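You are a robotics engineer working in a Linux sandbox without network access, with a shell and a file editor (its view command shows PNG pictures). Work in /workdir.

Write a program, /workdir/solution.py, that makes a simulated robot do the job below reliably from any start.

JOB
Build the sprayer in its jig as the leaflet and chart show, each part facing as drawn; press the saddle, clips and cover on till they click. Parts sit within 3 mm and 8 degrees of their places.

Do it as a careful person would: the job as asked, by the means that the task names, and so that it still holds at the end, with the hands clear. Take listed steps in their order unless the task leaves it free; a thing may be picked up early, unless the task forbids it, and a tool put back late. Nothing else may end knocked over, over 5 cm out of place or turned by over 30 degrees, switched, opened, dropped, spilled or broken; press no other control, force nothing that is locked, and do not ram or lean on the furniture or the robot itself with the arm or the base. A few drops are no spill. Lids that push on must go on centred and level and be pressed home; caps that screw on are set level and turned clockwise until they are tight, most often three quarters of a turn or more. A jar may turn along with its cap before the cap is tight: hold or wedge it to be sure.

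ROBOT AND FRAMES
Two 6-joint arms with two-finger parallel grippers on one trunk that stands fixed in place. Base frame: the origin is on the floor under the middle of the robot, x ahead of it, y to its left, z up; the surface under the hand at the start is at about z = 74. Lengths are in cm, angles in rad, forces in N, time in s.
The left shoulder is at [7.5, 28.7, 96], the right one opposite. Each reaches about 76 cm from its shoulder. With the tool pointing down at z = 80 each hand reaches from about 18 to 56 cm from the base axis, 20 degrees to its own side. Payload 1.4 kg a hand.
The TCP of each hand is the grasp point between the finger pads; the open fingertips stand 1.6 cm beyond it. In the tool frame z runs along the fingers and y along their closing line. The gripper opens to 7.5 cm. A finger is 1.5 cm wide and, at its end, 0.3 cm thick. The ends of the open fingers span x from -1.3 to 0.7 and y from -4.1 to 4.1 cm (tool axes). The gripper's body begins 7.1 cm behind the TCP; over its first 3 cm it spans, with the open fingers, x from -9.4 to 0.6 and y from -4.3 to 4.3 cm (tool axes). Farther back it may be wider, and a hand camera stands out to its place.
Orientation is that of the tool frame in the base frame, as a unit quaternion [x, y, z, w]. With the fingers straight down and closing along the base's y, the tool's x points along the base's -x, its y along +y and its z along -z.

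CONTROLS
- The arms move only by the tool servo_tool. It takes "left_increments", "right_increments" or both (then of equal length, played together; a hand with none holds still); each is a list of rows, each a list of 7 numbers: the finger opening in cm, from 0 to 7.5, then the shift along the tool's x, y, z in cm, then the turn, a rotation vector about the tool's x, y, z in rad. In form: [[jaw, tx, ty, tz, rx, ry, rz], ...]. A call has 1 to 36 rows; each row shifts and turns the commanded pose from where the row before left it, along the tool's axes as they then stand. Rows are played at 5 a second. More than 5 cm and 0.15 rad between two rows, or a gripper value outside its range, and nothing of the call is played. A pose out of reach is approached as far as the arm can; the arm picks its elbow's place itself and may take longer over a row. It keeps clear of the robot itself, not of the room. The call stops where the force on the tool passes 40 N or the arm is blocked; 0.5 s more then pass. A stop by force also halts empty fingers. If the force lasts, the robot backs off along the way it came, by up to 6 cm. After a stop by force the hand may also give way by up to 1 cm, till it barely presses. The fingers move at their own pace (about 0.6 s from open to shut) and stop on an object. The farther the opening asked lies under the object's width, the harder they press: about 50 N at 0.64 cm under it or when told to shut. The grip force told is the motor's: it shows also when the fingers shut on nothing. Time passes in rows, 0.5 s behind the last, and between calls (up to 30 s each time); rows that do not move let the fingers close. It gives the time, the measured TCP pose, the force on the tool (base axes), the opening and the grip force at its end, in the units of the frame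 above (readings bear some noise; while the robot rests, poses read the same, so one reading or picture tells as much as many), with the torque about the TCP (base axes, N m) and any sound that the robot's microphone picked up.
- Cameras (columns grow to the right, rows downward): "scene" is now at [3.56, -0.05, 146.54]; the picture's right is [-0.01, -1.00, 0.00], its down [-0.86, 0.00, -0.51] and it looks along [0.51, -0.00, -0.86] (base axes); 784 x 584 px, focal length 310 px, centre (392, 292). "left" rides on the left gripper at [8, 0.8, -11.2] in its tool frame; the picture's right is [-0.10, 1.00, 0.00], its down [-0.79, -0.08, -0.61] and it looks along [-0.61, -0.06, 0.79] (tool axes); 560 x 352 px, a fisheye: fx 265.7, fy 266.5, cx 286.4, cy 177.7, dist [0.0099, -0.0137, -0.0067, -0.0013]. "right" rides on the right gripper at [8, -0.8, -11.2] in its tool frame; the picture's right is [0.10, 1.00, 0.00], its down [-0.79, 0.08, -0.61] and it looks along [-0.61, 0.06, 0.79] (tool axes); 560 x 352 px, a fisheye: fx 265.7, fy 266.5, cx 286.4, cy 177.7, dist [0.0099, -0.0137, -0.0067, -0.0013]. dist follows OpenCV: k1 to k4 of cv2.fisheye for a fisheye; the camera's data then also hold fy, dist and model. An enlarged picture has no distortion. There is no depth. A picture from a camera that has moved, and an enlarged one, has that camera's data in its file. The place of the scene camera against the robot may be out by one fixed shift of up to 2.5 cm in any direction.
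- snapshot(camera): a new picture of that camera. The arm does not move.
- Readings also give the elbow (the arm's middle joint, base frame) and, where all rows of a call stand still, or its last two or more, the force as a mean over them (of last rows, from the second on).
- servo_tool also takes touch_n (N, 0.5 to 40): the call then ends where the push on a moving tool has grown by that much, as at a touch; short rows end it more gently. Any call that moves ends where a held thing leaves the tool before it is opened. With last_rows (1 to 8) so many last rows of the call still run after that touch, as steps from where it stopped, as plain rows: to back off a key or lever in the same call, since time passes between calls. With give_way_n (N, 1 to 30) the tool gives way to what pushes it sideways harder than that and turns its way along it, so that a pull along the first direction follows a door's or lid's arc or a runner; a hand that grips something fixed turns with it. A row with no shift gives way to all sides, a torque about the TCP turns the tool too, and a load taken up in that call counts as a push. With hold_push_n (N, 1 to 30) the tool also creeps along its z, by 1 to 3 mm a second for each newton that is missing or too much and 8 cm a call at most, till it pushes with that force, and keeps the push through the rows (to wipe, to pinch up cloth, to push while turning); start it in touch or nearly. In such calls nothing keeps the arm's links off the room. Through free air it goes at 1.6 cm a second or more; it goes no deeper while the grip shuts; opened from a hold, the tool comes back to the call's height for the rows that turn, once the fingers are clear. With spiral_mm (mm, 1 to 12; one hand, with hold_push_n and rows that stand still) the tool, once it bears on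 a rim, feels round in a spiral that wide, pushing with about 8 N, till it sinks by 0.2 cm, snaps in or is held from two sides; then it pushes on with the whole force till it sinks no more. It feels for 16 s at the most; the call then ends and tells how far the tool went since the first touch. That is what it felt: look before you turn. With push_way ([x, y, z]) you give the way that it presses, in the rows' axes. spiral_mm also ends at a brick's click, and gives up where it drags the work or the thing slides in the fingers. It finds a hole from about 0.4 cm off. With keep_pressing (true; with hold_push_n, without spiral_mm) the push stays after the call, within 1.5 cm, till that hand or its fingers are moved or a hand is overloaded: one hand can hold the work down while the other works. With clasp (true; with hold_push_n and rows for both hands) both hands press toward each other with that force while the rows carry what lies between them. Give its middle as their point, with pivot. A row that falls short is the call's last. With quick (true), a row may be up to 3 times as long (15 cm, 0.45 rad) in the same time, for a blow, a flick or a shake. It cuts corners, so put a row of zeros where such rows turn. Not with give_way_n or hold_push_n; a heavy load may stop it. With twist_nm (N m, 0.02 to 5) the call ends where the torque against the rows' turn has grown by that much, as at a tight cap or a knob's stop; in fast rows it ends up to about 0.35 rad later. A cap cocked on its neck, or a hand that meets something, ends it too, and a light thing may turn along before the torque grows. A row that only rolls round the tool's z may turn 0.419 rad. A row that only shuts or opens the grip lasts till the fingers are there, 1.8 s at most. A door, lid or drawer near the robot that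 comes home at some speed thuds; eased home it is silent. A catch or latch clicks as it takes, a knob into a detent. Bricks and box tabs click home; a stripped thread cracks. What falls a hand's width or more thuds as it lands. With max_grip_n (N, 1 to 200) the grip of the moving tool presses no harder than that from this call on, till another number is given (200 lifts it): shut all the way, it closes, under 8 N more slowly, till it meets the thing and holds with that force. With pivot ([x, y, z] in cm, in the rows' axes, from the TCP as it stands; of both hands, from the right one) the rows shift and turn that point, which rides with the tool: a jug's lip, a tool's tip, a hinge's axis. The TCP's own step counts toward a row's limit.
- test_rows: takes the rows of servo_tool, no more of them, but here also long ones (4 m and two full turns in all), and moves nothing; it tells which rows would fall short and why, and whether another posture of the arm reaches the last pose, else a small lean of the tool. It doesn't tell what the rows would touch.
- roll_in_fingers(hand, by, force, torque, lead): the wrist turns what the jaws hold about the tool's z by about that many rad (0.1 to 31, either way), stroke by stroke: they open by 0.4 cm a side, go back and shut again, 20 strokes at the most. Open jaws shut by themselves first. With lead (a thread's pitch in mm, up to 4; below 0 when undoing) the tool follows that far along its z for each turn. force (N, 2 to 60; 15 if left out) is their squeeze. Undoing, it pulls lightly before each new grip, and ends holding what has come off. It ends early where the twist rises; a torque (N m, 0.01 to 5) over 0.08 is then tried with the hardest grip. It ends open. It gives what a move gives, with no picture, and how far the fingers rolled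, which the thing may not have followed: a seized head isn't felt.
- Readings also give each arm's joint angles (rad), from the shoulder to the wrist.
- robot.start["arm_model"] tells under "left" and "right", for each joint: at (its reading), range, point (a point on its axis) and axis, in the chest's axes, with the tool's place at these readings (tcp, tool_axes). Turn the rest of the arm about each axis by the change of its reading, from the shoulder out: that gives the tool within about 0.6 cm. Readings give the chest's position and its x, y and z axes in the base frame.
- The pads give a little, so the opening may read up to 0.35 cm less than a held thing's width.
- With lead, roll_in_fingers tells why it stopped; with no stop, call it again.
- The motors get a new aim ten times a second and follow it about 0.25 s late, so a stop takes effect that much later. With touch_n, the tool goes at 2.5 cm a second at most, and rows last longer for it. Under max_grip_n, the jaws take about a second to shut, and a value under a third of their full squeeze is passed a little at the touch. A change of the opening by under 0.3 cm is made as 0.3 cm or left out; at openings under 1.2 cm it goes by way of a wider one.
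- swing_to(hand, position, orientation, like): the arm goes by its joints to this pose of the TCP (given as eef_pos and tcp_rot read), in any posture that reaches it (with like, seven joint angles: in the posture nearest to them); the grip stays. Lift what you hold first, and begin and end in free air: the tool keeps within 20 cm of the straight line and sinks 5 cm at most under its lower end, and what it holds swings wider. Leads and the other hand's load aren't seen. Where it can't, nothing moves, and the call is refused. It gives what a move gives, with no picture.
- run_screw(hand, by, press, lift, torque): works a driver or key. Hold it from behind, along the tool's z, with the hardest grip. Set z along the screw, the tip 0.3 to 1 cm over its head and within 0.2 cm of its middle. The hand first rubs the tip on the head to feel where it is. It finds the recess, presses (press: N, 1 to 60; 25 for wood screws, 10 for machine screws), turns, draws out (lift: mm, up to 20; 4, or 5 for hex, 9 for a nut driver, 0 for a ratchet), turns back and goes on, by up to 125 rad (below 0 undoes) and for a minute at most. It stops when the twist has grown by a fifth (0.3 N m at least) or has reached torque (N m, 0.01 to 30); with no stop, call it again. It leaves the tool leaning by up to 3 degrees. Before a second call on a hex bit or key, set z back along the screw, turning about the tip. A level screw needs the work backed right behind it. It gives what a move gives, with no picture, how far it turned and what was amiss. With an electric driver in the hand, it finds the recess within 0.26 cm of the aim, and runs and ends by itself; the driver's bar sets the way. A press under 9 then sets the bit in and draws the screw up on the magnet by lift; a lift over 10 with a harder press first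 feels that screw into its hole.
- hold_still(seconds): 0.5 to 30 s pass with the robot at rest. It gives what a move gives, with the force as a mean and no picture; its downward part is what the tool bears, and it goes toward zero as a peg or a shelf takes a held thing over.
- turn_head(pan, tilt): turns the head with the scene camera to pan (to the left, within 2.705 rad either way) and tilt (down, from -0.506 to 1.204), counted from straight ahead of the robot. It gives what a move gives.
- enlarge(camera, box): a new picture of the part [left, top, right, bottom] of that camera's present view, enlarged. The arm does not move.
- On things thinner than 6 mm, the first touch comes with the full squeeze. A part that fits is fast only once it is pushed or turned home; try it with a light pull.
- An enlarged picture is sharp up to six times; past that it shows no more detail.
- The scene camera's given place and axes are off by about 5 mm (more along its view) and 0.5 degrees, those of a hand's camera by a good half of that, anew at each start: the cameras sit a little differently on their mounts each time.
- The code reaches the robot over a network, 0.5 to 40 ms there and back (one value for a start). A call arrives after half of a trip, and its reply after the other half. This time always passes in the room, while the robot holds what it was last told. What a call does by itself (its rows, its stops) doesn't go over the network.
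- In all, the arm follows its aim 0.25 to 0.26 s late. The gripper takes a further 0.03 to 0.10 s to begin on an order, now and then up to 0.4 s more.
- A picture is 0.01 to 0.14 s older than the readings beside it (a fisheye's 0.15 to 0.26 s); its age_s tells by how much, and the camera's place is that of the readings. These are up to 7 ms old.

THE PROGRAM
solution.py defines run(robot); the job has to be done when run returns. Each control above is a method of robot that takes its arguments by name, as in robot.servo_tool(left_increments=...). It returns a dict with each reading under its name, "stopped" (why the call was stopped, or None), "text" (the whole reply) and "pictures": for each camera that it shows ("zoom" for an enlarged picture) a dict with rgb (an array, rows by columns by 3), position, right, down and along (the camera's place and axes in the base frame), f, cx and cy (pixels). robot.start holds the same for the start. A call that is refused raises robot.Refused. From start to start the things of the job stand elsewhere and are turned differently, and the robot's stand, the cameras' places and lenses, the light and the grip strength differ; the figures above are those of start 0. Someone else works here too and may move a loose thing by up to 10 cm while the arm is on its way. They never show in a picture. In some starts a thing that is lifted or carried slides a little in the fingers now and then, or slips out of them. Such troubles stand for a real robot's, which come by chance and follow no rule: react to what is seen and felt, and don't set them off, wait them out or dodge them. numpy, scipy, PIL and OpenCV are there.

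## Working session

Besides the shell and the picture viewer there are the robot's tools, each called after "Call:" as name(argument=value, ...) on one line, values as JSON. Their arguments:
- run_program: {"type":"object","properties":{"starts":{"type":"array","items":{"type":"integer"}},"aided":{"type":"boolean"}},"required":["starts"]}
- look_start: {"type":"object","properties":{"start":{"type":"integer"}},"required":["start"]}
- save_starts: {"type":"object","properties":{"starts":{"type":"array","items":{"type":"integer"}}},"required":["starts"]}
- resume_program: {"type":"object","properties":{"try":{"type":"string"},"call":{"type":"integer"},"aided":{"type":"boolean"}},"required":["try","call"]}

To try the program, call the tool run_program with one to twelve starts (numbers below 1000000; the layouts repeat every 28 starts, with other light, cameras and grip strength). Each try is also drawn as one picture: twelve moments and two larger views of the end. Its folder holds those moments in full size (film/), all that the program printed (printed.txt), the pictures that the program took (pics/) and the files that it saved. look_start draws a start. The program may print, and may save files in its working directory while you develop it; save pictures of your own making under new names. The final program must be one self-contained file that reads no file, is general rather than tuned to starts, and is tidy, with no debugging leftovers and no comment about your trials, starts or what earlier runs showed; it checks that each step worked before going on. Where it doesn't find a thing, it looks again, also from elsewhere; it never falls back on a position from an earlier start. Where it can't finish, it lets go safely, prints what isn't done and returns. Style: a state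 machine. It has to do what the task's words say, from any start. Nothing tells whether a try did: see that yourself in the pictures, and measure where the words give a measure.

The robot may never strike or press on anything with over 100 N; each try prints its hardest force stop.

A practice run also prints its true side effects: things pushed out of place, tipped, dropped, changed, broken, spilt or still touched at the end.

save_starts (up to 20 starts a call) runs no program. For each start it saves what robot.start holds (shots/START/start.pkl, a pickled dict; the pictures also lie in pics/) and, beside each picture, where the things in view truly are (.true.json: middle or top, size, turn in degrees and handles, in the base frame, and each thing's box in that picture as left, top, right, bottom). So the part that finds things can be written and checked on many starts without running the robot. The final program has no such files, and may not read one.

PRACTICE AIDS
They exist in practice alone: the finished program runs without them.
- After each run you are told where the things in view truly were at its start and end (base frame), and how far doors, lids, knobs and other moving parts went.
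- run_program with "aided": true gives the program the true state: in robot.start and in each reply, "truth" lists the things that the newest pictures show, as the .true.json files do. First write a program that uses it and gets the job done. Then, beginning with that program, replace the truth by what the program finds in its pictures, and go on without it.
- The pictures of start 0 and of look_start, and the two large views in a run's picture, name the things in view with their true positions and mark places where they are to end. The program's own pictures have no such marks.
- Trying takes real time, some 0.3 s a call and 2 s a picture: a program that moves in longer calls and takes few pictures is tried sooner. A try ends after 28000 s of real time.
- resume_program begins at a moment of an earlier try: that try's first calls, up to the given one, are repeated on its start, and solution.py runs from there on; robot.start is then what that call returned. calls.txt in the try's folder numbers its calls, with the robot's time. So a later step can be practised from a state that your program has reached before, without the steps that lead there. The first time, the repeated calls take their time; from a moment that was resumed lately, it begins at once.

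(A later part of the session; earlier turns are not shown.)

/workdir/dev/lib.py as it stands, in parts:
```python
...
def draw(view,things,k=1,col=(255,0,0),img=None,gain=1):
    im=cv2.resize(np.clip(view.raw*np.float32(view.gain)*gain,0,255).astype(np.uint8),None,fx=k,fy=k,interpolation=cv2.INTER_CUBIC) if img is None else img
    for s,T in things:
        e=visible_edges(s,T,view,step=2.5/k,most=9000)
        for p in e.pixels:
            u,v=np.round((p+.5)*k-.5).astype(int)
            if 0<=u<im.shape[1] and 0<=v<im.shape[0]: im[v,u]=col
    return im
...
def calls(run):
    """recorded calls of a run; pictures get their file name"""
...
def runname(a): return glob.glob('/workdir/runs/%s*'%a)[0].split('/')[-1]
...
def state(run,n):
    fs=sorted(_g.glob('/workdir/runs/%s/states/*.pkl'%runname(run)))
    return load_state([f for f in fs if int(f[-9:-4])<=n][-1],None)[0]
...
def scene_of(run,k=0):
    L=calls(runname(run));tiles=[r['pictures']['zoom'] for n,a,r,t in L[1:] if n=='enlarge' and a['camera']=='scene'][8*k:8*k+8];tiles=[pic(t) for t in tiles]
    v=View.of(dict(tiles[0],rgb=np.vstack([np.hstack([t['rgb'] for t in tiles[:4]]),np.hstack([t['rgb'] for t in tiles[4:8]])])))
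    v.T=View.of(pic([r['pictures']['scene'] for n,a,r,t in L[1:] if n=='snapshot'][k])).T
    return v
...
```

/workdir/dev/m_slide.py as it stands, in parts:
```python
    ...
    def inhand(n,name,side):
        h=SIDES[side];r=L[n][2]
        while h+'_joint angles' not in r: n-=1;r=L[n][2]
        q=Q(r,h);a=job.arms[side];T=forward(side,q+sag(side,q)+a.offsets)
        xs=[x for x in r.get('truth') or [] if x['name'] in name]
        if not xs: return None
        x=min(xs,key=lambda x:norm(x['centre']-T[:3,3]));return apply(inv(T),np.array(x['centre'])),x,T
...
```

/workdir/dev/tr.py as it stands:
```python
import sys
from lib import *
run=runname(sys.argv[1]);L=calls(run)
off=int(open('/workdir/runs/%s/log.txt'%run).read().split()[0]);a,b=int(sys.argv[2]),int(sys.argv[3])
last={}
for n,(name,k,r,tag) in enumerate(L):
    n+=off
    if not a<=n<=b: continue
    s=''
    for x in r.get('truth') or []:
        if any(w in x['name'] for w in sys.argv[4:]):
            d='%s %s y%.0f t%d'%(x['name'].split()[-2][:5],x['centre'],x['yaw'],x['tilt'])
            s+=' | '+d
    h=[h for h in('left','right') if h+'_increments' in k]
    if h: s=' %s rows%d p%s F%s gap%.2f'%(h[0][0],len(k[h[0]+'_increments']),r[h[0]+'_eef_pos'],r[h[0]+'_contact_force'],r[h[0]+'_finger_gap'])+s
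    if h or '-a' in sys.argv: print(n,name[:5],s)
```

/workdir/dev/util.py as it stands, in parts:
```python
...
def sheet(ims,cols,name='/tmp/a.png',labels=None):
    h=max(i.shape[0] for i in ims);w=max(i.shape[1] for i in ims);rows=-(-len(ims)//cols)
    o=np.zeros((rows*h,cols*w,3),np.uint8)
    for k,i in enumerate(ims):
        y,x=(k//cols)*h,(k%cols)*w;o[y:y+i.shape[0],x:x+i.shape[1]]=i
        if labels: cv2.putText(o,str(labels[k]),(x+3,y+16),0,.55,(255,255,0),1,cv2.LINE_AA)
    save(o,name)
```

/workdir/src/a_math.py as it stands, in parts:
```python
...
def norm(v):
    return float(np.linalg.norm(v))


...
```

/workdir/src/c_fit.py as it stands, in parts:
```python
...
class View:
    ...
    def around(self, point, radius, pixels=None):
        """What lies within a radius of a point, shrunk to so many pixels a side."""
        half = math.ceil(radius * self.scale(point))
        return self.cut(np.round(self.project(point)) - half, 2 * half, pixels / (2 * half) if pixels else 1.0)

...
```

```bash
cd /workdir/dev && sed -i "s/h=SIDES\[side\]/h='left' if side>0 else 'right'/" m_slide.py && python3 m_slide.py 024_start0 024_start1 025_start2 025_start3 025_start4 025_start9 025_start10
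```

```text
024_start0 47 lower shell close [ 0.2 -0.2 -0. ] lift [ 0.1 -0.   0.1] carry [-0.6 -0.2  0.3] tilts [2, 3, 2, 1] down [0.4 0.  0.9]
024_start0 80 water pump close [-0.2 -0.1  0. ] lift [0.1 0.  0. ] carry [-0.7  0.7  0.3] tilts [22, 22, 22, 2] down [0.2 0.  1. ]
024_start0 113 pump motor close [ 0.1 -0.1 -0.1] lift [-0.1  0.   0. ] carry [-1.5  0.1 -0.5] tilts [0, 0, 1, 18] down [-0.4 -0.2  0.9]
024_start0 148 inlet valve close [ 0.  -0.  -0.1] lift [-0.  -0.   0.1] carry [0.6 0.6 0.6] tilts [90, 90, 90, 2] down [-0.6  0.   0.8]
024_start0 182 inline filter close [-0.  0. -0.] lift [0.1 0.1 0.2] carry [ 0.1  1.2 -0.3] tilts [0, 1, 1, 7] down [ 0.5 -0.   0.9]
024_start0 322 brass jet close [-0.1  0.   0.1] lift [-0.   0.1  0.1] carry [-0.1  1.4 -0. ] tilts [81, 90, 91, 76] down [ 0.1 -0.   1. ]
024_start0 361 lamp board close [-0.1 -0.1  0. ] lift [ 0.  0. -0.] carry [-0.3  0.2  0.3] tilts [0, 0, 0, 10] down [ 0.2 -0.   1. ]
024_start0 388 lamp board close [-0.1 -0.1  0. ] lift [ 0.1 -0.   0. ] carry [-0.7  0.4 -0. ] tilts [9, 10, 10, 0] down [ 0.4 -0.2  0.9]
024_start0 424 trigger switch close [-0.1  0.1 -0.1] lift [-0.1 -0.  -0. ] carry [ 1.1  0.6 -0.5] tilts [0, 0, 0, 1] down [ 0.4 -0.   0.9]
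024_start0 458 battery cell close [-0.1 -0.1 -0. ] lift [-0.1  0.   0. ] carry [ 0.3  0.2 -0.2] tilts [0, 0, 0, 9] down [0. 0. 1.]
024_start0 502 charging board close [-0.   0.1  0. ] lift [0. 0. 0.] carry [-0.   1.2 -0.1] tilts [0, 0, 0, 0] down [-0. -0.  1.]
024_start0 550 control board close [0.  0.1 0.1] lift [-0.   0.1 -0.1] carry [ 1.   0.3 -0.3] tilts [0, 5, 6, 3] down [ 0.2 -0.1  1. ]
024_start0 605 far cell clip close [ 0.  -0.  -0.1] lift [-0.1 -0.  -0. ] carry [2.6 0.6 0. ] tilts [90, 90, 90, 91] down [ 0. -0.  1.]
024_start0 624 far cell clip close [-0.  -0.1 -0. ] lift [-0.   0.  -0.1] carry [-0.9  0.  -0.9] tilts [90, 90, 90, 1] down [-0.7 -0.   0.7]
024_start0 686 near cell clip close [-0.1  0.  -0.2] lift [ 0.  -0.   0.1] carry [ 0.8 -0.2  0.4] tilts [90, 90, 90, 1] down [-0.6  0.   0.8]
024_start0 767 motor saddle close [ 0.1  0.1 -0.1] lift [-0.1 -0.   0. ] carry [-0.2 -1.  -0.1] tilts [90, 90, 90, 89] down [ 0. -0.  1.]
024_start1 48 water pump close [ 0.  -0.1 -0.1] lift [-0.  0.  0.] carry [-0.2  0.4  0.1] tilts [0, 0, 0, 2] down [0.4 0.  0.9]
024_start1 70 inline filter close [ 0.  -0.1  0.1] lift [0.1 0.  0. ] carry [ 1.2  0.1 -0.2] tilts [0, 0, 0, 5] down [ 0.  -0.1  1. ]
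024_start1 92 brass jet close [-0.1  0.2 -0.1] lift [0.  0.1 0.1] carry [ 0.5 -0.6 -0. ] tilts [0, 1, 1, 7] down [0.1 0.1 1. ]
024_start1 114 lower shell close [ 0.  -0.1 -0.1] lift [0.1 0.  0.2] carry [ 0.4  0.1 -0.3] tilts [2, 2, 2, 1] down [0.4 0.  0.9]
024_start1 145 water pump close [0.  0.1 0. ] lift [ 0.1 -0.1  0. ] carry [ 0.4  0.1 -0.1] tilts [0, 0, 0, 2] down [ 0.5 -0.   0.9]
024_start1 176 pump motor close [-0.   0.1  0.2] lift [ 0.  0. -0.] carry [1.1 0.7 0.4] tilts [0, 2, 2, 20] down [-0.3 -0.3  0.9]
024_start1 213 inlet valve close [-0.  -0.1 -0.1] lift [ 0. -0.  0.] carry [ 0.8 -0.3 -0.6] tilts [0, 0, 0, 1] down [0.6 0.  0.8]
024_start1 254 inline filter close [ 0.3 -0.1 -0. ] lift [-0.1  0.   0.1] carry [ 0.6 -0.3 -0.3] tilts [15, 24, 24, 57] down [-0. -0.  1.]
024_start1 307 brass jet close [-0.1  0.1 -0.1] lift [-0.  -0.1  0.1] carry [ 1.3 -0.8 -0.7] tilts [3, 3, 3, 37] down [ 0.1 -0.   1. ]
024_start1 342 lamp board close [ 0. -0.  0.] lift [-0.  0. -0.] carry [0.6 0.  0.1] tilts [0, 0, 0, 10] down [0.3 0.  1. ]
024_start1 481 battery cell close [ 0.1  0.1 -0. ] lift [ 0.  -0.   0.1] carry [-1.  -0.2 -0. ] tilts [0, 0, 0, 16] down [0. 0. 1.]
024_start1 562 control board close [ 0.  -0.  -0.1] lift [ 0.1  0.  -0. ] carry [-0.  -0.3  0.3] tilts [0, 0, 1, 1] down [ 0.2 -0.   1. ]
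024_start1 604 far cell clip close [ 0.   0.1 -0.1] lift [-0.  0.  0.] carry [-0.4 -1.   0.2] tilts [90, 91, 91, 89] down [0. 0. 1.]
024_start1 625 far cell clip close [-0.  -0.  -0.1] lift [0.  0.  0.1] carry [ 1.  -0.9 -0.2] tilts [90, 90, 90, 3] down [-0.7  0.   0.7]
024_start1 692 near cell clip close [ 0.1  0.1 -0.1] lift [0. 0. 0.] carry [0.3 0.4 0.1] tilts [90, 90, 90, 89] down [ 0. -0.  1.]
024_start1 755 near cell clip close [-0.1 -0.  -0.1] lift [ 0.  -0.1 -0.1] carry [-0.5 -0.2  0.9] tilts [90, 90, 90, 1] down [0.8 0.  0.6]
024_start1 846 motor saddle close [ 0.1 -0.1 -0.1] lift [-0.1 -0.   0. ] carry [-0.4 -0.2  0.2] tilts [90, 90, 90, 89] down [0. 0. 1.]
024_start1 867 motor saddle close [0. 0. 0.] lift [-0.1 -0.1  0.1] carry [0.3 0.9 0.2] tilts [90, 90, 90, 1] down [ 0.7 -0.   0.7]
024_start1 934 vented cover close [-0.1  0.1 -0.1] lift [ 0.1 -0.   0.1] carry [ 0.3 -1.   0.2] tilts [0, 0, 1, 0] down [ 0.5 -0.   0.9]
024_start1 958 vented cover close [-0.2  0.2 -0.2] lift [0.  0.  0.1] carry [-0.  -0.9  0.2] tilts [0, 0, 1, 0] down [ 0.4 -0.   0.9]
024_start1 981 vented cover close [-0.  -0.1 -0.1] lift [-0.   0.1  0.1] carry [-0.  -0.9  0.3] tilts [0, 0, 1, 5] down [ 0.2 -0.   1. ]
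025_start2 52 water pump close [-0.1 -0.  -0. ] lift [ 0.1 -0.1  0.1] carry [-0.1  0.5 -0. ] tilts [0, 0, 0, 2] down [ 0.3 -0.   0.9]
025_start2 70 inline filter close [0.  0.  0.1] lift [-0.   0.   0.1] carry [-0.   0.9  0.5] tilts [0, 0, 0, 38] down [0.5 0.  0.9]
025_start2 92 lower shell close [-0.2  0.  -0.1] lift [-0.  -0.  -0.1] carry [ 0.7  0.1 -0. ] tilts [2, 2, 1, 1] down [0.4 0.  0.9]
025_start2 135 water pump close [ 0.1  0.1 -0. ] lift [0.1 0.2 0. ] carry [ 0.4 -0.5 -0.2] tilts [0, 0, 0, 2] down [ 0.6 -0.   0.8]
025_start2 200 pump motor close [ 0.  -0.2  0. ] lift [ 0.1 -0.1  0. ] carry [ 1.4 -0.7 -0.3] tilts [0, 0, 0, 29] down [-0. -0.  1.]
025_start2 271 inlet valve close [-0.1  0.1 -0.1] lift [0.1 0.  0.1] carry [ 0.1 -1.3 -0.2] tilts [0, 0, 1, 1] down [ 0.6 -0.   0.8]
025_start2 311 inline filter close [ 0.  0. -0.] lift [-0.   0.1  0. ] carry [-0.2 -0.7 -0.7] tilts [55, 53, 53, 9] down [0. 0. 1.]
025_start2 345 brass jet close [0.1 0.1 0.1] lift [-0.  -0.1  0. ] carry [-0.  -0.1 -0.6] tilts [0, 0, 0, 27] down [ 0.2 -0.   1. ]
025_start2 400 lamp board close [-0.  -0.   0.1] lift [-0.1 -0.1 -0.1] carry [ 1.  -0.  -0.5] tilts [0, 0, 1, 2] down [ 0.8 -0.   0.6]
025_start2 452 trigger switch close [ 0.1  0.  -0.1] lift [-0.1  0.  -0. ] carry [-2.1 -0.  -0. ] tilts [0, 0, 0, 4] down [ 0.8 -0.   0.7]
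025_start2 478 trigger switch close [ 0.  -0.1 -0.2] lift [-0.1  0.1 -0. ] carry [ 0.9 -1.3 -0.7] tilts [0, 1, 1, 0] down [0.5 0.  0.9]
025_start2 526 battery cell close [ 0.1 -0.1  0.2] lift [-0.   0.   0.1] carry [-0.5  0.3 -0.1] tilts [0, 0, 1, 6] down [0.3 0.  1. ]
025_start2 584 charging board close [-0.  -0.   0.1] lift [-0.   0.1 -0. ] carry [ 0.3 -0.5 -0. ] tilts [0, 0, 0, 1] down [ 0.6 -0.   0.8]
025_start2 623 control board close [0.1 0.1 0. ] lift [ 0.1 -0.   0. ] carry [-0.3 -0.3  0.3] tilts [0, 0, 0, 1] down [0.5 0.  0.9]
025_start3 51 inline filter close [-0.  -0.3 -0. ] lift [ 0.1 -0.1  0. ] carry [0.1 1.1 0.7] tilts [0, 2, 2, 42] down [0.7 0.  0.7]
025_start3 68 battery cell close [ 0.  -0.1 -0.2] lift [ 0.   0.1 -0.1] carry [-0.7  0.4 -0. ] tilts [0, 1, 1, 2] down [-0.1  0.   1. ]
025_start3 87 lower shell close [ 0. -0.  0.] lift [ 0.1 -0.1  0.1] carry [0.8 0.3 0. ] tilts [2, 3, 2, 1] down [ 0.3 -0.   1. ]
025_start3 117 water pump close [-0.  -0.1  0.1] lift [ 0.1 -0.1 -0.1] carry [-0.6 -0.3 -0. ] tilts [0, 0, 0, 1] down [ 0.5 -0.   0.9]
025_start3 156 pump motor close [ 0.   0.1 -0.1] lift [ 0.1 -0.   0. ] carry [-0.8 -0.7 -0.1] tilts [0, 0, 0, 18] down [ 0. -0.  1.]
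025_start3 186 inlet valve close [-0.2 -0.2 -0. ] lift [ 0.1 -0.   0. ] carry [ 0.1 -0.1  0.6] tilts [29, 28, 28, 1] down [ 0.3 -0.   1. ]
025_start3 241 inline filter close [ 0.  -0.1 -0. ] lift [-0.   0.  -0.1] carry [ 0.3 -0.7 -0.6] tilts [60, 60, 61, 33] down [-0.2  0.   1. ]
025_start3 295 brass jet close [-0.1 -0.  -0. ] lift [ 0.  -0.1  0. ] carry [ 0.8 -0.2 -0.5] tilts [0, 0, 0, 43] down [0. 0. 1.]
025_start3 322 brass jet close [ 0.  -0.1 -0.1] lift [0. 0. 0.] carry [-0.8 -1.7 -0.4] tilts [46, 47, 47, 48] down [-0.4  0.   0.9]
025_start3 357 lamp board close [-0.1  0.1  0. ] lift [0.2 0.1 0. ] carry [-0.4  0.4 -0.5] tilts [0, 0, 1, 1] down [ 0.7 -0.   0.7]
025_start3 417 trigger switch close [0.1 0.  0. ] lift [ 0.  -0.  -0.1] carry [ 0.6  1.8 -0.2] tilts [0, 1, 1, 1] down [0.4 0.  0.9]
025_start3 459 battery cell close [-0.  -0.1 -0.1] lift [0.  0.1 0.1] carry [ 0.4  1.4 -0.2] tilts [0, 0, 0, 16] down [-0.  0.  1.]
025_start3 511 charging board close [-0.   0.1 -0. ] lift [ 0.1 -0.   0. ] carry [ 0.1 -0.5  0.1] tilts [0, 2, 2, 3] down [0.1 0.  1. ]
025_start3 542 control board close [-0.1 -0.   0. ] lift [-0.1 -0.   0. ] carry [-0.2 -0.3  0.1] tilts [0, 1, 0, 4] down [-0. -0.  1.]
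025_start3 583 far cell clip close [ 0.2  0.1 -0.2] lift [0.  0.1 0.1] carry [-1.  -0.1 -0.6] tilts [90, 91, 91, 89] down [-0.4  0.   0.9]
025_start3 603 far cell clip close [0.8 0.  0.5] lift [0. 0. 0.] carry [-0.1 -1.9 -0.8] tilts [90, 90, 91, 5] down [-0.6  0.   0.8]
025_start3 676 near cell clip close [-0.  0. -0.] lift [-0.1  0.   0.1] carry [ 0.4  2.2 -0.3] tilts [90, 90, 90, 90] down [0.3 0.  1. ]
025_start3 736 near cell clip close [0.7 0.1 0.5] lift [-0.1  0.  -0.1] carry [ 0.1 -1.8 -0.7] tilts [90, 92, 92, 6] down [-0.6  0.   0.8]
025_start3 874 motor saddle close [ 0.2  0.  -0. ] lift [-0.1 -0.1 -0. ] carry [-0.7  1.3 -0.3] tilts [90, 90, 90, 89] down [-0.1  0.   1. ]
025_start3 896 motor saddle close [-0.   0.1  0. ] lift [-0.  0.  0.] carry [-0.8  0.4  0.2] tilts [90, 90, 90, 1] down [-0.6  0.   0.8]
025_start3 1109 vented cover close [-0.   0.1 -0.1] lift [ 0.1 -0.   0. ] carry [-0.6 -0.   0.1] tilts [0, 0, 0, 1] down [0.1 0.  1. ]
025_start3 1130 vented cover close [-0.1 -0.1 -0.2] lift [-0.1  0.   0. ] carry [ 1.6  0.2 -0.2] tilts [0, 0, 0, 3] down [0.1 0.  1. ]
025_start3 1150 vented cover close [-0.1 -0.1 -0. ] lift [-0.2 -0.1  0.1] carry [1.6 0.2 0. ] tilts [0, 0, 0, 3] down [0. 0. 1.]
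025_start4 49 battery cell close [ 0.2 -0.1  0.1] lift [ 0.1  0.1 -0. ] carry [-1.   0.1  0.3] tilts [0, 0, 0, 17] down [0.3 0.  1. ]
025_start4 255 inlet valve close [ 0.  -0.1 -0.2] lift [-0.1  0.   0.1] carry [-0.6  0.2 -0.1] tilts [0, 0, 0, 1] down [0. 0. 1.]
025_start4 310 inline filter close [ 0.1  0.1 -0.1] lift [-0.1 -0.   0. ] carry [ 0.2 -0.4 -0.4] tilts [0, 1, 1, 15] down [ 0.5 -0.   0.9]
025_start4 391 brass jet close [-0.  0.  0.] lift [ 0.  -0.1 -0.1] carry [ 0.5  0.7 -0.1] tilts [0, 0, 0, 47] down [ 0.1 -0.   1. ]
025_start4 449 lamp board close [ 0.   0.1 -0. ] lift [ 0.  -0.1  0. ] carry [0.4 0.1 0.2] tilts [0, 0, 0, 2] down [ 0.7 -0.   0.7]
025_start4 499 trigger switch close [ 0.1  0.1 -0.1] lift [0.1 0.  0. ] carry [-0.1 -0.5  0.2] tilts [90, 90, 90, 92] down [-0. -0.  1.]
025_start9 94 lower shell close [-0.3 -0.1 -0.1] lift [ 0.  -0.1  0.1] carry [ 0.4  0.1 -0.1] tilts [2, 3, 2, 1] down [0.4 0.  0.9]
025_start9 134 water pump close [0.1 0.2 0.1] lift [-0.1  0.  -0. ] carry [-0.4  0.5  0.4] tilts [3, 0, 0, 2] down [ 0.5 -0.   0.9]
025_start9 214 inlet valve close [-0.   0.1 -0.1] lift [ 0.1 -0.1  0. ] carry [ 0.4 -0.9 -0. ] tilts [0, 0, 1, 1] down [ 0.6 -0.   0.8]
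025_start9 265 inline filter close [ 0.  -0.1  0.1] lift [-0.  -0.   0.1] carry [ 0.8 -0.1  0.1] tilts [0, 1, 1, 43] down [-0.1 -0.   1. ]
025_start9 301 brass jet close [ 0. -0. -0.] lift [ 0.1 -0.   0. ] carry [ 0.6 -0.8  0.2] tilts [0, 0, 0, 28] down [ 0.2 -0.   1. ]
025_start9 337 lamp board close [ 0.  -0.1 -0. ] lift [-0.1  0.1 -0. ] carry [ 0.7 -0.2 -0.2] tilts [0, 1, 1, 2] down [ 0.6 -0.   0.8]
025_start9 372 trigger switch close [-0.1  0.  -0. ] lift [ 0.1 -0.1 -0. ] carry [-0.3 -0.9 -0.3] tilts [0, 0, 0, 2] down [0.4 0.  0.9]
025_start9 411 battery cell close [ 0.  0. -0.] lift [-0.  -0.   0.1] carry [ 0.8 -0.9 -0.3] tilts [0, 1, 1, 49] down [0. 0. 1.]
025_start10 48 water pump close [-0.3  0.1 -0.5] lift [ 0.  0. -0.] carry [0.1 1.8 0.3] tilts [0, 0, 0, 3] down [ 0.5 -0.   0.9]
025_start10 72 battery cell close [-0.  0.  0.] lift [ 0.  -0.  -0.1] carry [-0.1 -0.7 -0.1] tilts [0, 1, 1, 4] down [0.6 0.1 0.8]
025_start10 97 motor saddle close [0.  0.8 0.4] lift [ 0.2 -0.   0.1] carry [-0.5  0.2  0.1] tilts [90, 90, 90, 89] down [0.6 0.  0.8]
025_start10 124 lower shell close [ 0.  -0.1  0.2] lift [ 0.  0. -0.] carry [ 0.5  0.2 -0.1] tilts [2, 3, 2, 1] down [ 0.3 -0.   1. ]
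025_start10 256 lower shell close [ 0.3 -0.  -0.1] lift [-0.1  0.1  0.1] carry [-0.   0.  -0.1] tilts [4, 4, 4, 0] down [0.4 0.1 0.9]
025_start10 527 lower shell close [0. 0. 0.] lift [-0.   0.   0.1] carry [-0.2  0.5  0. ] tilts [2, 2, 2, 1] down [ 0.3 -0.   1. ]
025_start10 799 lower shell close [-0.3 -0.3 -0.1] lift [ 0.1 -0.1  0.2] carry [-0.   0.  -0.2] tilts [4, 4, 3, 0] down [0.2 0.  1. ]
025_start10 929 brass jet close [0. 0. 0.] lift [-0. -0.  0.] carry [ 0.6 -1.   0.5] tilts [112, 112, 112, 88] down [-0.5 -0.   0.9]
025_start10 972 lower shell close [ 0.1 -0.1 -0. ] lift [-0.   0.1  0.1] carry [ 0.5  0.1 -0.2] tilts [2, 3, 2, 1] down [0.2 0.  1. ]
025_start10 1066 water pump close [ 0.  -0.  -0.1] lift [ 0.1 -0.   0.1] carry [ 1.3 -0.5 -0.4] tilts [90, 90, 90, 3] down [-0.6  0.   0.8]
025_start10 1117 pump motor close [ 0.  -0.2 -0. ] lift [-0.2 -0.1 -0.1] carry [ 0.1 -1.7  0. ] tilts [0, 0, 0, 19] down [ 0. -0.  1.]
025_start10 1176 inlet valve close [-0.1  0.1 -0. ] lift [ 0.1 -0.1  0. ] carry [-1.2  0.3  0.8] tilts [0, 0, 0, 1] down [0.6 0.  0.8]
025_start10 1316 inline filter close [-0.   0.1 -0.1] lift [-0.  -0.2  0.1] carry [ 0.5  1.2 -0.2] tilts [0, 1, 1, 16] down [ 0.4 -0.   0.9]
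025_start10 1436 lamp board close [ 0.   0.2 -0. ] lift [-0.1 -0.2 -0.1] carry [0.5 0.3 0.2] tilts [0, 1, 1, 10] down [-0. -0.  1.]
025_start10 1511 trigger switch close [-0.   0.2 -0. ] lift [-0.1  0.  -0. ] carry [-0.5 -0.5  0.9] tilts [0, 0, 0, 1] down [ 0.6 -0.   0.8]
025_start10 1586 battery cell close [-0.1 -0.   0.2] lift [0.3 0.1 0.1] carry [-0.4  0.1  0.2] tilts [0, 0, 0, 27] down [-0. -0.  1.]
025_start10 1644 charging board close [-0.1 -0.  -0.1] lift [-0.  -0.1 -0. ] carry [ 0.3 -0.3  0.4] tilts [0, 0, 1, 2] down [ 0.3 -0.   1. ]
025_start10 1674 control board close [ 0.   0.1 -0. ] lift [ 0.   0.1 -0. ] carry [-0.1 -0.3  0.4] tilts [0, 1, 0, 1] down [ 0.2 -0.   1. ]
025_start10 1716 far cell clip close [-0.1  0.3 -0.1] lift [ 0.  -0.1  0. ] carry [-0.9  0.9 -0.3] tilts [90, 90, 90, 90] down [-0. -0.  1.]
025_start10 1736 far cell clip close [0.3 0.  0.4] lift [-0.1 -0.1 -0. ] carry [ 0.5 -1.3  1.1] tilts [90, 90, 90, 3] down [-0.6  0.   0.8]
025_start10 1810 near cell clip close [-0.2  0.1 -0.2] lift [-0.  -0.2  0.2] carry [ 0.3  1.  -0.2] tilts [90, 90, 90, 92] down [0. 0. 1.]
025_start10 1828 near cell clip close [ 0.6 -0.1  0.4] lift [-0.1  0.  -0. ] carry [ 0.5 -1.4  0.9] tilts [90, 90, 90, 2] down [-0.6  0.   0.8]
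025_start10 1975 motor saddle close [-0.2  0.3  0.1] lift [ 0.1 -0.1 -0.1] carry [0.3 0.9 0.7] tilts [90, 90, 90, 1] down [ 0.7 -0.   0.7]
```

```bash
cd /workdir && cat > dev/lg.sh <<'E'
#!/bin/bash
# lg.sh RUN from to [extra-filter]
awk -v a=$2 -v b=$3 '/^[0-9]/{n=$1} n>=a&&n<=b' /workdir/runs/$1*/log.txt | grep -v " step \|^[0-9]* t=.* \(choose\|carry\|grasp\|approach\|plan\|release\|accept\) ${4:+\|$4}" | sed 's/ real=[0-9]*//; s/ s-\?[0-9.]*%//; s/^    */ /; s/-0\.00\+ /0 /g; s/\([0-9]\.[0-9]\)0\([] ]\)/\1\2/g; s/0\.\([0-9]\)/.\1/g' | cut -c1-130
E
chmod +x dev/lg.sh; dev/lg.sh 025_start10 110 300
```

```text
 gap 1.41 1.51 F [1.8 .3 .3]
 127 held .8 [.08 -.04 .42] [.1 -.3 .1] n609
128 t=235 align lower shell
 129 held .83 [-.001 .000 -.002] [0 .000 -.000] n578
 129 base .84 [.12 -.11 .11] [.3 0 .0] n157
 align [.57 -.42 .35] [-.28 -1.31 .14]
 133 held .81 [-.001 .000 -.000] [0 .000 -.000] n569
 133 base .87 [.028 -.010 -.028] [.0 .0 -.1] n187
 align [.07 .03 .12] [.22 -.7 -.05]
134 t=240 insert lower shell
 141 held .84 [.045 .047 .004] [2.0 -1.7 -.4] n572
 141 base .84 [.05 -.01 -.22] [-.3 .1 -.0] n182
 inserted rise .0 [.22 .04 .67]
 push [.18 -.03 .66] [-6.1 4.3 3.6]
 push [.2 -.05 .65] [.8 -.2 5.2]
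 155 held .84 [.072 .013 -.001] [.5 -2.7 -.1] n576
 155 base .85 [-.014 -.052 -.044] [0 .1 -.0] n186
 inserted rise .0 [.36 -.02 .69]
 push [.42 -.08 .71] [-.1 .2 4.7]
 167 held .84 [.039 .038 -.001] [1.5 -1.4 -.1] n575
 167 base .86 [.024 -.026 .017] [0 .1 .0] n181
 inserted rise .0 [.14 .02 .69]
 push [.15 -.15 .76] [1.5 -1.0 3.7]
 push [.12 -.14 .71] [1.8 -1.4 5.7]
 180 held .84 [.047 .033 -.004] [1.4 -1.7 -.3] n575
 180 base .85 [.19 .01 .03] [.2 .0 .0] n184
 inserted rise .0 [-.08 .03 .68]
 190 held .78 [-.074 -.058 -.003] [-2.4 2.6 .1] n579
 190 base .12 [-.14 -.15 -.19] [-.2 .1 -.0] n292
 inserted rise .0 [-1.03 .51 -.59]
 released 1.95 [.85 -.53 1.07]
 TRUTH shell [5.8, 2.1, 78.0] -9.0 4
194 t=325 check lower shell
 195 base .27 [.4 -.39 .3] [-.6 -.6 .0] n562
 197 base .63 [.07 .1 -.32] [-.1 .1 -.0] n446
 199 base .44 [-.18 .01 -.16] [-.2 .0 -.1] n453
 199 placed0 .59 [.04 .25 .19] [-1.3 .4 .1] n1138
 CHECK lower shell .39 1.32
 201 base .65 [.12 -.18 -.1] [-.1 .1 .0] n452
 201 placed0 .6 [-.05 .61 .1] [-3.4 -.1 .1] n1717
 CHECK lower shell .55 3.45
201 t=341 mend lower shell
201 t=341 press lower shell
 press left [5.49 3.03 81.62] t15 az-31 r0 sl2.5
 203 base .89 [.09 -.25 -.2] [.2 .4 -.1] n167
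 touch [.1 .02 -.22] [8.2 -4.3 -.3]
 push [-.18 .22 -1.0] [.8 .0 1.2] 0
 TRUTH shell [5.8, 2.1, 78.0] -9.0 4
214 t=360 check lower shell
 215 base .83 [.13 .01 .17] [-.2 -.4 .0] n184
 217 base .88 [.05 .17 -.21] [-.2 -.1 -.1] n306
 217 placed0 .83 [-.08 1.06 .81] [-4.2 -.2 .1] n1128
 CHECK lower shell .66 4.24
 219 base .92 [-.06 -.08 -.23] [0 .000 -.000] n345
 219 placed0 .83 [-.09 1.05 .34] [-4.3 -.2 .1] n1730
 CHECK lower shell .67 4.28
219 t=373 mend lower shell
219 t=373 press lower shell
 press left [5.47 3.06 81.74] t15 az-31 r0 sl2.6
 221 base .88 [.13 -.26 -.1] [-.1 .2 -.1] n184
 touch [.1 .06 -.39] [2.2 -.9 -.5]
 push [-.34 .38 -1.22] [-.2 1.9 -.6] 0
 TRUTH shell [5.8, 2.1, 78.0] -9.0 4
232 t=394 check lower shell
 233 base .89 [.1 .08 .03] [.2 -.2 .2] n175
 235 base .83 [.19 .17 -.02] [-.1 -.1 -.1] n404
 235 placed0 .84 [-.04 .87 1.03] [-4.2 -.1 .1] n1133
 CHECK lower shell .65 4.19
 237 base .93 [-.01 -.02 -.19] [.0 -.1 -.0] n363
 237 placed0 .83 [-.07 1.07 .34] [-4.2 -.1 .1] n1728
 CHECK lower shell .66 4.23
237 t=406 mend lower shell
237 t=406 press lower shell
 press left [5.48 3.06 81.73] t15 az-31 r0 sl2.5
 239 base .88 [.15 -.19 -.11] [.1 .1 -.1] n185
 touch [-.01 .02 -.2] [3.6 -1.6 .9]
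 push [-.31 .3 -1.25] [-2.2 1.0 2.1] 0
 TRUTH shell [5.8, 2.1, 78.0] -9.0 4
245 t=422 check lower shell
 246 base .89 [.060 -.013 .083] [-.1 -.1 .1] n181
 248 base .89 [.07 .22 -.24] [-.1 -.2 -.1] n303
 248 placed0 .83 [-.06 1.07 .83] [-4.3 -.1 .1] n1131
 CHECK lower shell .67 4.26
 250 base .93 [-.08 -.06 -.25] [-.1 .1 -.0] n347
 250 placed0 .83 [-.07 1.08 .35] [-4.3 -.1 .1] n1716
 CHECK lower shell .67 4.28
250 t=436 mend lower shell
 L w1.5 c4.9 [49.28 3.97 79.09] t23 az-9 r4 sl7.9 -> [49.32 3.82 78.5] t22 az1 r0 sl6.9 seat
 252 base .9 [.27 .12 -.13] [-.1 .1 .1] n271
 255 base .77 [-.02 -.14 .11] [.000 0 -.000] n213
 reach [-.010 .010 .062] [-1.8 -.1 .4]
 gap 1.44 1.51 F [-1.0 -.3 .2]
 259 held .79 [.28 -.03 -.14] [.0 .4 .6] n570
260 t=454 align lower shell
 261 held .8 [.000 -.002 -.004] [.000 0 -.000] n576
 261 base .8 [.16 -.08 .0] [.1 .0 .1] n183
 align [.2 -.2 -.64] [.02 -.26 -.13]
 267 held .8 [-.001 0 -.000] [.0 .0 -.1] n576
 267 base .78 [.019 .041 .053] [.000 0 .000] n154
 align [.19 -.13 .59] [-.34 -.49 -.1]
 271 held .79 [-.001 .000 .000] [0 0 -.000] n574
 271 base .76 [.042 .044 -.008] [.1 -.1 .1] n166
 align [.04 .1 .26] [.15 -.2 .11]
276 t=469 insert lower shell
 push [.28 -.12 .5] [-1.5 2.6 3.4]
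 push [.26 -.12 .46] [-2.2 1.2 4.9]
 284 held .81 [.038 .015 .008] [1.1 -2.0 -.5] n576
 284 base .8 [-.08 -.14 -.22] [-.2 .1 -.2] n188
 inserted rise .0 [.31 .03 .66]
 295 held .83 [.025 .007 .003] [.4 -1.0 -.1] n570
 295 base .82 [.032 .015 .016] [.1 .0 -.0] n185
 inserted rise .0 [.37 -.02 .9]
 push [.28 -.1 .67] [-1.6 2.2 3.8]
 push [.26 -.12 .63] [-2.9 2.1 6.0]
 307 held .82 [.030 .023 -.002] [1.4 -1.5 -.2] n573
 307 base .81 [-.069 -.071 -.023] [0 .1 -.0] n178
 inserted rise .0 [.09 .01 .65]
 321 held .81 [.024 .007 -.001] [.5 -1.3 .1] n570
 321 base .82 [.12 .11 .01] [0 0 .1] n183
 inserted rise .0 [.29 -.04 .79]
 push [.04 -.01 1.43] [4.6 -1.0 3.6]
 push [.01 .01 1.13] [.6 .9 4.1]
 337 held .83 [.018 -.007 .008] [-.5 -1.0 -.1] n573
 337 base .83 [-.05 -.09 .03] [0 .1 -.1] n181
 inserted rise .0 [.02 -.07 1.09]
 349 held .82 [.057 .011 .009] [.7 -3.0 -.1] n573
 349 base .84 [.019 .011 .031] [.0 -.1 .1] n183
 inserted rise .0 [.35 -.04 .71]
 push [-.11 .04 1.63] [1.4 -1.0 2.2]
 push [-.11 .04 1.58] [1.6 -1.5 4.8]
 365 held .84 [-.033 -.043 -.003] [-2.4 1.5 -.1] n571
 365 base .77 [.034 .053 -.005] [.1 0 -.0] n134
 inserted rise .0 [-.56 .0 1.6]
```

```bash
cd /workdir && sed -i 's#s/0\\.\\(\[0-9\]\\)/.\\1/g#s/\\b0\\.\\([0-9]\\)/.\\1/g#' dev/lg.sh && tail -1 dev/lg.sh | cut -c200-; grep -H "survey:" runs/02[45]*/log.txt | awk -F: '!s[$1]++' | cut -c6-; cd dev; cat > /tmp/x.py <<'E'
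from lib import *
ims=[];lab=[]
for run,name in (('025_start10','jet'),('025_start16','pump'),('025_start16','jet'),('024_start0','jet'),('024_start1','jet'),('025_start4','pump')):
    job=state(run,47);v=scene_of(run);v.T=job.bench.jig@job.bench.scene_camera
    L=calls(runname(run));tr={x['name']:x for n,k,r,t in L[:14] for x in r.get('truth') or []}
    x=[x for k,x in tr.items() if name in k and 'motor' not in k][0];J=[x for k,x in tr.items() if 'jig' in k]
    p=np.array(x['centre']);print(run,x['name'],p,x['yaw'],x['tilt'],[(j['centre']) for j in J],job.bench.jig[:3,3])
    p[:2]+=job.bench.jig[:2,3]-np.array(J[0]['centre'][:2])
    c=v.around(p,7);ims.append(cv2.resize(draw(c,[]),(400,400),interpolation=cv2.INTER_CUBIC));lab.append(run+name)
sheet(ims,3,labels=lab)
E
python3 - < /tmp/x.py
```

```text
; s/ s-\?[0-9.]*%//; s/^    */ /; s/-0\.00\+ /0 /g; s/\([0-9]\.[0-9]\)0\([] ]\)/\1\2/g; s/\b0\.\([0-9]\)/.\1/g' | cut -c1-130
024_start0/log.txt:    survey: jig [50.42 -4.00] boards [1, -1] missing []
024_start1/log.txt:    survey: jig [51.42 2.50] boards [1, -1] missing []
024_start3/log.txt:    survey: jig [46.57 -2.12] boards [1, -1] missing []
025_start10/log.txt:    survey: jig [50.41 2.85] boards [1, -1] missing []
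025_start16/log.txt:    survey: jig [60.27 -4.73] boards [1, -1] missing ['water pump']
025_start2/log.txt:    survey: jig [56.39 2.89] boards [1, -1] missing []
025_start3/log.txt:    survey: jig [46.40 -2.06] boards [1, -1] missing []
025_start4/log.txt:    survey: jig [55.81 6.57] boards [1, -1] missing []
025_start9/log.txt:    survey: jig [55.44 7.45] boards [1, -1] missing []
025_start10 brass jet [46.5 -1.3 75.8] 129.0 0 [] [50.411  2.849 75.   ]Traceback (most recent call last):
  File "<stdin>", line 8, in <module>
IndexError: list index out of range
```

View /tmp/a.png

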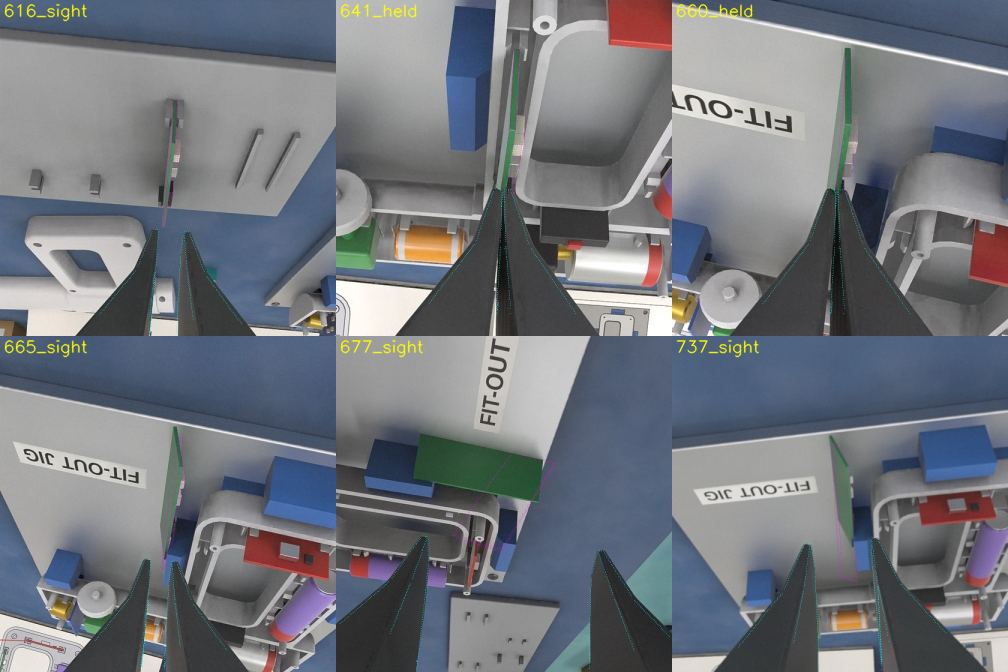

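```bash
cd /workdir/dev; sed -i 's/^    p\[:2\]+=.*$//; s/,\[(j\[.centre.\]) for j in J\]//' /tmp/x.py; python3 - < /tmp/x.py; python3 tr.py 025_start10 100 935 jet | awk '{k=$(NF-4) $(NF-3) $(NF-2)} /brass/&&k!=p{print $1,$(NF-4),$(NF-3),$(NF-2),$(NF-1),$NF;p=k}' | head -30
```

```text
025_start10 brass jet [46.5 -1.3 75.8] 129.0 0 [50.411  2.849 75.   ]
025_start16 water pump [73.4  6.8 75.9] 41.0 19 [60.27  -4.728 75.   ]
025_start16 brass jet [69.1 14.9 74.8] 54.0 0 [60.27  -4.728 75.   ]
024_start0 brass jet [35.4  5.6 74.8] -95.0 0 [50.416 -4.001 75.   ]
024_start1 brass jet [49.   7.3 75.8] 59.0 0 [51.421  2.495 75.   ]
025_start4 water pump [35.  43.2 75.3] -90.0 0 [55.813  6.571 75.   ]
101 [55.2, -4.5, 75.8] y177 t108
137 [55.3, -4.6, 75.8] y177 t113
138 [55.4, -4.6, 75.9] y176 t112
139 [55.3, -4.6, 75.8] y176 t112
149 [55.4, -4.7, 75.9] y176 t116
151 [55.5, -4.7, 75.9] y176 t113
152 [55.4, -4.7, 75.8] y176 t112
163 [55.5, -4.7, 75.8] y176 t112
165 [55.6, -4.7, 75.8] y176 t111
175 [55.6, -4.8, 75.8] y176 t115
176 [55.6, -4.9, 75.8] y175 t114
181 [55.7, -4.9, 75.8] y175 t112
191 [55.6, -4.9, 75.8] y175 t110
192 [55.6, -5.0, 75.8] y175 t112
279 [55.7, -5.0, 75.8] y174 t111
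293 [55.9, -5.0, 75.9] y174 t111
294 [55.9, -5.0, 75.8] y174 t112
303 [55.9, -5.2, 75.8] y174 t113
306 [56.0, -5.2, 75.8] y173 t112
318 [56.1, -5.3, 75.8] y173 t113
331 [56.2, -5.3, 75.8] y173 t113
335 [56.3, -5.3, 75.8] y173 t112
336 [56.3, -5.4, 75.8] y173 t113
345 [56.4, -5.4, 75.8] y173 t114
359 [56.5, -5.5, 75.8] y172 t113
360 [56.4, -5.5, 75.8] y172 t114
361 [56.5, -5.5, 75.8] y172 t113
363 [56.4, -5.5, 75.8] y172 t113
366 [56.5, -5.5, 75.8] y172 t112
415 [56.5, -5.6, 75.8] y172 t112
```

View /tmp/a.png

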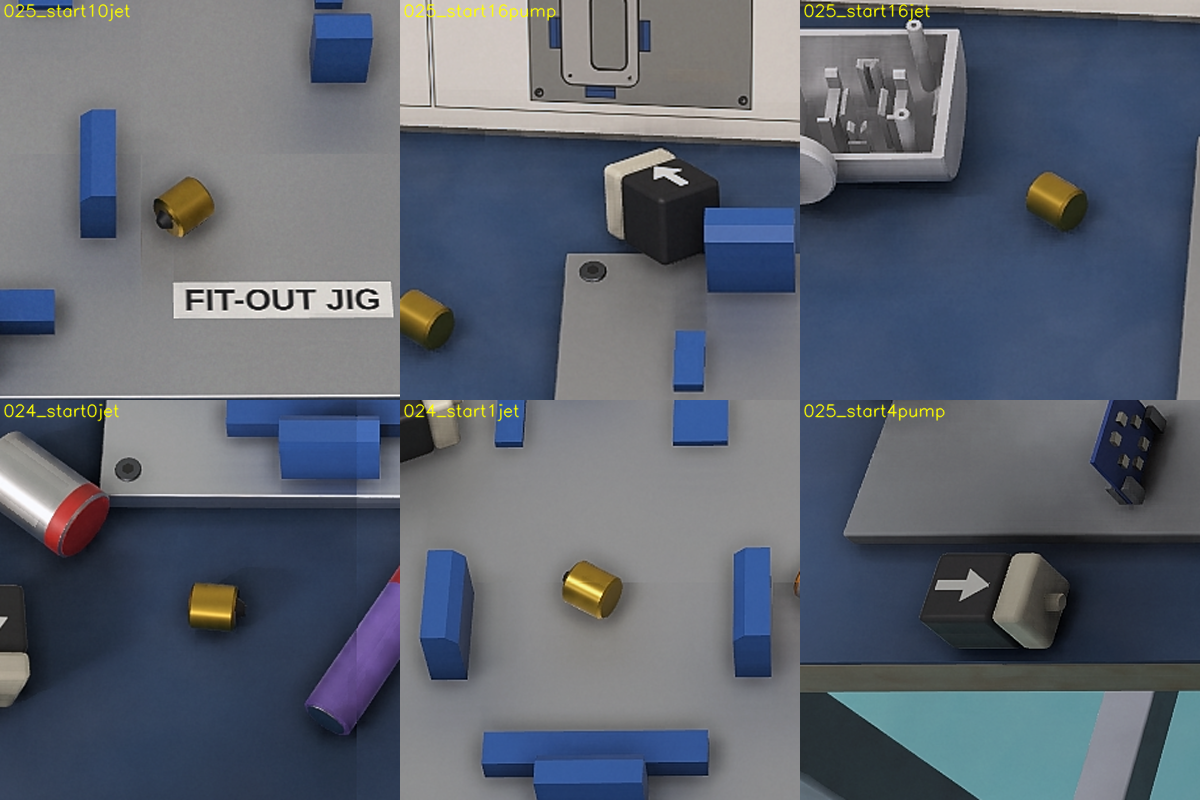

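```bash
cd /workdir/dev; cat > m_jump.py <<'E'
import sys
from lib import *
for run in sys.argv[1:]:
    run=runname(run);L=calls(run);last={};hands={}
    st={int(l.split()[0]):' '.join(l.split()[3:]) for l in open(f'/workdir/runs/{run}/log.txt') if l[0]!=' '}
    off=min(st)
    for n,(name,k,r,tag) in enumerate(L):
        n+=off;prev=dict(hands)
        for h in('left','right'):
            if h+'_eef_pos' in r: hands[h]=np.array(r[h+'_eef_pos'])
        seen={}
        for x in r.get('truth') or []: seen.setdefault(x['name'],[]).append(np.array(x['centre']))
        for nm,ps in seen.items():
            if nm in last and len(ps)==len(last[nm][1]):
                for p in ps:
                    o=min(last[nm][1],key=lambda o:norm(o-p))
                    if norm(o-p)>.8 and min(norm(h-p) for h in hands.values())>(12 if 'shell' in nm or 'cover' in nm else 5):
                        print(run,last[nm][0],n,st[max(m for m in st if m<n)],'|',nm,o,p,'%.0f'%min(norm(h-p) for h in hands.values()))
            last[nm]=(n,ps)
E
python3 m_jump.py 024_start0 024_start1 024_start3 025_start2 025_start3 025_start4 025_start9 025_start10 025_start16 | cut -c1-150 | head -50
```

```text
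024_start0 1 2 set_up | kitting board [38.3 27.5 75. ] [ 38.8 -37.8  75. ] 36
024_start0 12 13 set_up | kitting board [ 38.8 -37.8  75. ] [38.3 27.5 75. ] 27
024_start0 26 27 set_up | kitting board [38.3 27.5 75. ] [ 38.8 -37.8  75. ] 36
024_start0 29 30 set_up | kitting board [ 38.8 -37.8  75. ] [38.3 27.5 75. ] 30
024_start0 31 32 set_up | kitting board [38.3 27.5 75. ] [ 38.8 -37.8  75. ] 31
024_start0 35 36 set_up | kitting board [ 38.8 -37.8  75. ] [38.3 27.5 75. ] 31
024_start0 37 40 set_up | kitting board [38.3 27.5 75. ] [ 38.8 -37.8  75. ] 34
024_start0 42 43 approach lower shell | kitting board [ 38.8 -37.8  75. ] [38.3 27.5 75. ] 19
024_start0 151 176 approach inline filter | kitting board [38.3 27.5 75. ] [ 38.8 -37.8  75. ] 35
024_start0 176 177 approach inline filter | kitting board [ 38.8 -37.8  75. ] [38.3 27.5 75. ] 14
024_start0 209 210 search brass jet | kitting board [38.3 27.5 75. ] [ 38.8 -37.8  75. ] 35
024_start0 219 220 approach brass jet | kitting board [ 38.8 -37.8  75. ] [38.3 27.5 75. ] 22
024_start0 238 239 search brass jet | kitting board [38.3 27.5 75. ] [ 38.8 -37.8  75. ] 35
024_start0 248 249 approach brass jet | brass jet [35.3  5.7 74.8] [31.8  8.9 74.8] 8
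024_start0 248 249 approach brass jet | kitting board [ 38.8 -37.8  75. ] [38.3 27.5 75. ] 22
024_start0 252 253 search brass jet | kitting board [38.3 27.5 75. ] [ 38.8 -37.8  75. ] 35
024_start0 262 263 approach brass jet | kitting board [ 38.8 -37.8  75. ] [38.3 27.5 75. ] 19
024_start0 266 267 search brass jet | kitting board [38.3 27.5 75. ] [ 38.8 -37.8  75. ] 35
024_start0 276 277 approach brass jet | kitting board [ 38.8 -37.8  75. ] [38.3 27.5 75. ] 19
024_start0 280 281 search brass jet | kitting board [38.3 27.5 75. ] [ 38.8 -37.8  75. ] 35
024_start0 290 291 approach brass jet | kitting board [ 38.8 -37.8  75. ] [38.3 27.5 75. ] 19
024_start0 294 295 search brass jet | kitting board [38.3 27.5 75. ] [ 38.8 -37.8  75. ] 35
024_start0 304 305 approach brass jet | kitting board [ 38.8 -37.8  75. ] [38.3 27.5 75. ] 19
024_start0 306 307 search brass jet | kitting board [38.3 27.5 75. ] [ 38.8 -37.8  75. ] 35
024_start0 316 317 approach brass jet | kitting board [ 38.8 -37.8  75. ] [38.3 27.5 75. ] 20
024_start0 325 351 approach lamp board | kitting board [38.3 27.5 75. ] [ 38.8 -37.8  75. ] 35
024_start0 351 352 approach lamp board | kitting board [ 38.8 -37.8  75. ] [38.3 27.5 75. ] 10
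024_start0 382 383 approach lamp board | kitting board [38.3 27.5 75. ] [ 38.8 -37.8  75. ] 35
024_start0 383 384 approach lamp board | kitting board [ 38.8 -37.8  75. ] [38.3 27.5 75. ] 22
024_start0 451 452 approach battery cell | kitting board [38.3 27.5 75. ] [ 38.8 -37.8  75. ] 35
024_start0 452 453 approach battery cell | kitting board [ 38.8 -37.8  75. ] [38.3 27.5 75. ] 28
024_start0 494 495 approach charging board | kitting board [38.3 27.5 75. ] [ 38.8 -37.8  75. ] 35
024_start0 505 506 carry charging board | kitting board [ 38.8 -37.8  75. ] [38.3 27.5 75. ] 28
024_start0 526 527 approach control board | kitting board [38.3 27.5 75. ] [ 38.8 -37.8  75. ] 10
024_start0 553 554 carry control board | kitting board [ 38.7 -37.7  75. ] [38.3 27.5 75. ] 32
024_start0 595 596 approach far cell clip | kitting board [38.3 27.5 75. ] [ 38.7 -37.7  75. ] 29
024_start0 627 628 carry far cell clip | kitting board [ 38.7 -37.7  75. ] [38.3 27.5 75. ] 25
024_start0 651 652 press far cell clip | kitting board [38.3 27.5 75. ] [ 38.7 -37.7  75. ] 35
024_start0 652 653 press far cell clip | kitting board [ 38.7 -37.7  75. ] [38.3 27.5 75. ] 27
024_start0 674 675 approach near cell clip | kitting board [38.3 27.5 75. ] [ 38.7 -37.7  75. ] 35
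024_start0 689 690 carry near cell clip | kitting board [ 38.7 -37.7  75. ] [38.3 27.5 75. ] 24
024_start0 712 713 press near cell clip | kitting board [38.3 27.5 75. ] [ 38.7 -37.7  75. ] 35
024_start0 713 714 press near cell clip | kitting board [ 38.7 -37.7  75. ] [38.3 27.5 75. ] 26
024_start0 783 784 search motor saddle | kitting board [38.3 27.5 75. ] [ 38.7 -37.7  75. ] 35
024_start0 793 794 approach motor saddle | kitting board [ 38.7 -37.7  75. ] [38.3 27.5 75. ] 22
024_start0 797 798 search motor saddle | kitting board [38.3 27.5 75. ] [ 38.7 -37.7  75. ] 35
024_start0 807 808 approach motor saddle | kitting board [ 38.7 -37.7  75. ] [38.3 27.5 75. ] 21
024_start0 811 812 search motor saddle | kitting board [38.3 27.5 75. ] [ 38.7 -37.7  75. ] 35
024_start0 821 822 approach motor saddle | kitting board [ 38.7 -37.7  75. ] [38.3 27.5 75. ] 19
024_start0 968 969 finish motor saddle | kitting board [38.3 27.5 75. ] [ 38.7 -37.7  75. ] 35Traceback (most recent call last):
  File "/workdir/dev/m_jump.py", line 18, in <module>
    print(run,last[nm][0],n,st[max(m for m in st if m<n)],'|',nm,o,p,'%.0f'%min(norm(h-p) for h in hands.values()))
    ~~~~~^^^^^^^^^^^^^^^^^^^^^^^^^^^^^^^^^^^^^^^^^^^^^^^^^^^^^^^^^^^^^^^^^^^^^^^^^^^^^^^^^^^^^^^^^^^^^^^^^^^^^^^^^^
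BrokenPipeError: [Errno 32] Broken pipe
```

```bash
cd /workdir/dev; python3 m_jump.py 024_start0 024_start1 024_start3 025_start2 025_start3 025_start4 025_start9 025_start10 025_start16 | grep -v "kitting\|cell clip \[" | cut -c1-150 | head -30
```

```text
024_start0 248 249 approach brass jet | brass jet [35.3  5.7 74.8] [31.8  8.9 74.8] 8
025_start4 407 408 approach brass jet | battery cell [38.9  4.4 74.9] [35.3  9.6 74.9] 56
025_start10 35 36 set_up | brass jet [46.5 -1.3 75.8] [55.2 -4.5 75.8] 9
```

```bash
cd /workdir/dev; cat > ov2.py <<'E'
import sys,glob,cv2,numpy as np
from util import sheet
cols=int(sys.argv[1]);k=int(sys.argv[2]);crop=float(sys.argv[3]);ims=[];lab=[]
for a in sys.argv[4:]:
    r,n,w=a.split(':')
    for f in sorted(glob.glob('/workdir/runs/%s/ov/%05d_%s*'%(r.replace('_','_start'),int(n),w)))[-1:]:
        im=cv2.imread(f)[...,::-1];h,w_=im.shape[:2];c=int(h*(1-crop)/2);d=int(w_*(1-crop)/2)
        ims.append(cv2.resize(im[c:h-c,d:w_-d],(k,k*(h-2*c)//(w_-2*d)),interpolation=cv2.INTER_AREA));lab.append(a)
sheet(ims,cols,labels=lab)
E
python3 ov2.py 4 320 0.6 024_0:231:held 025_4:376:held 025_4:396:held 025_3:225:held 025_3:402:held 025_9:276:held 025_10:1836:held 025_10:1843:held
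```

```text
(no output)
```

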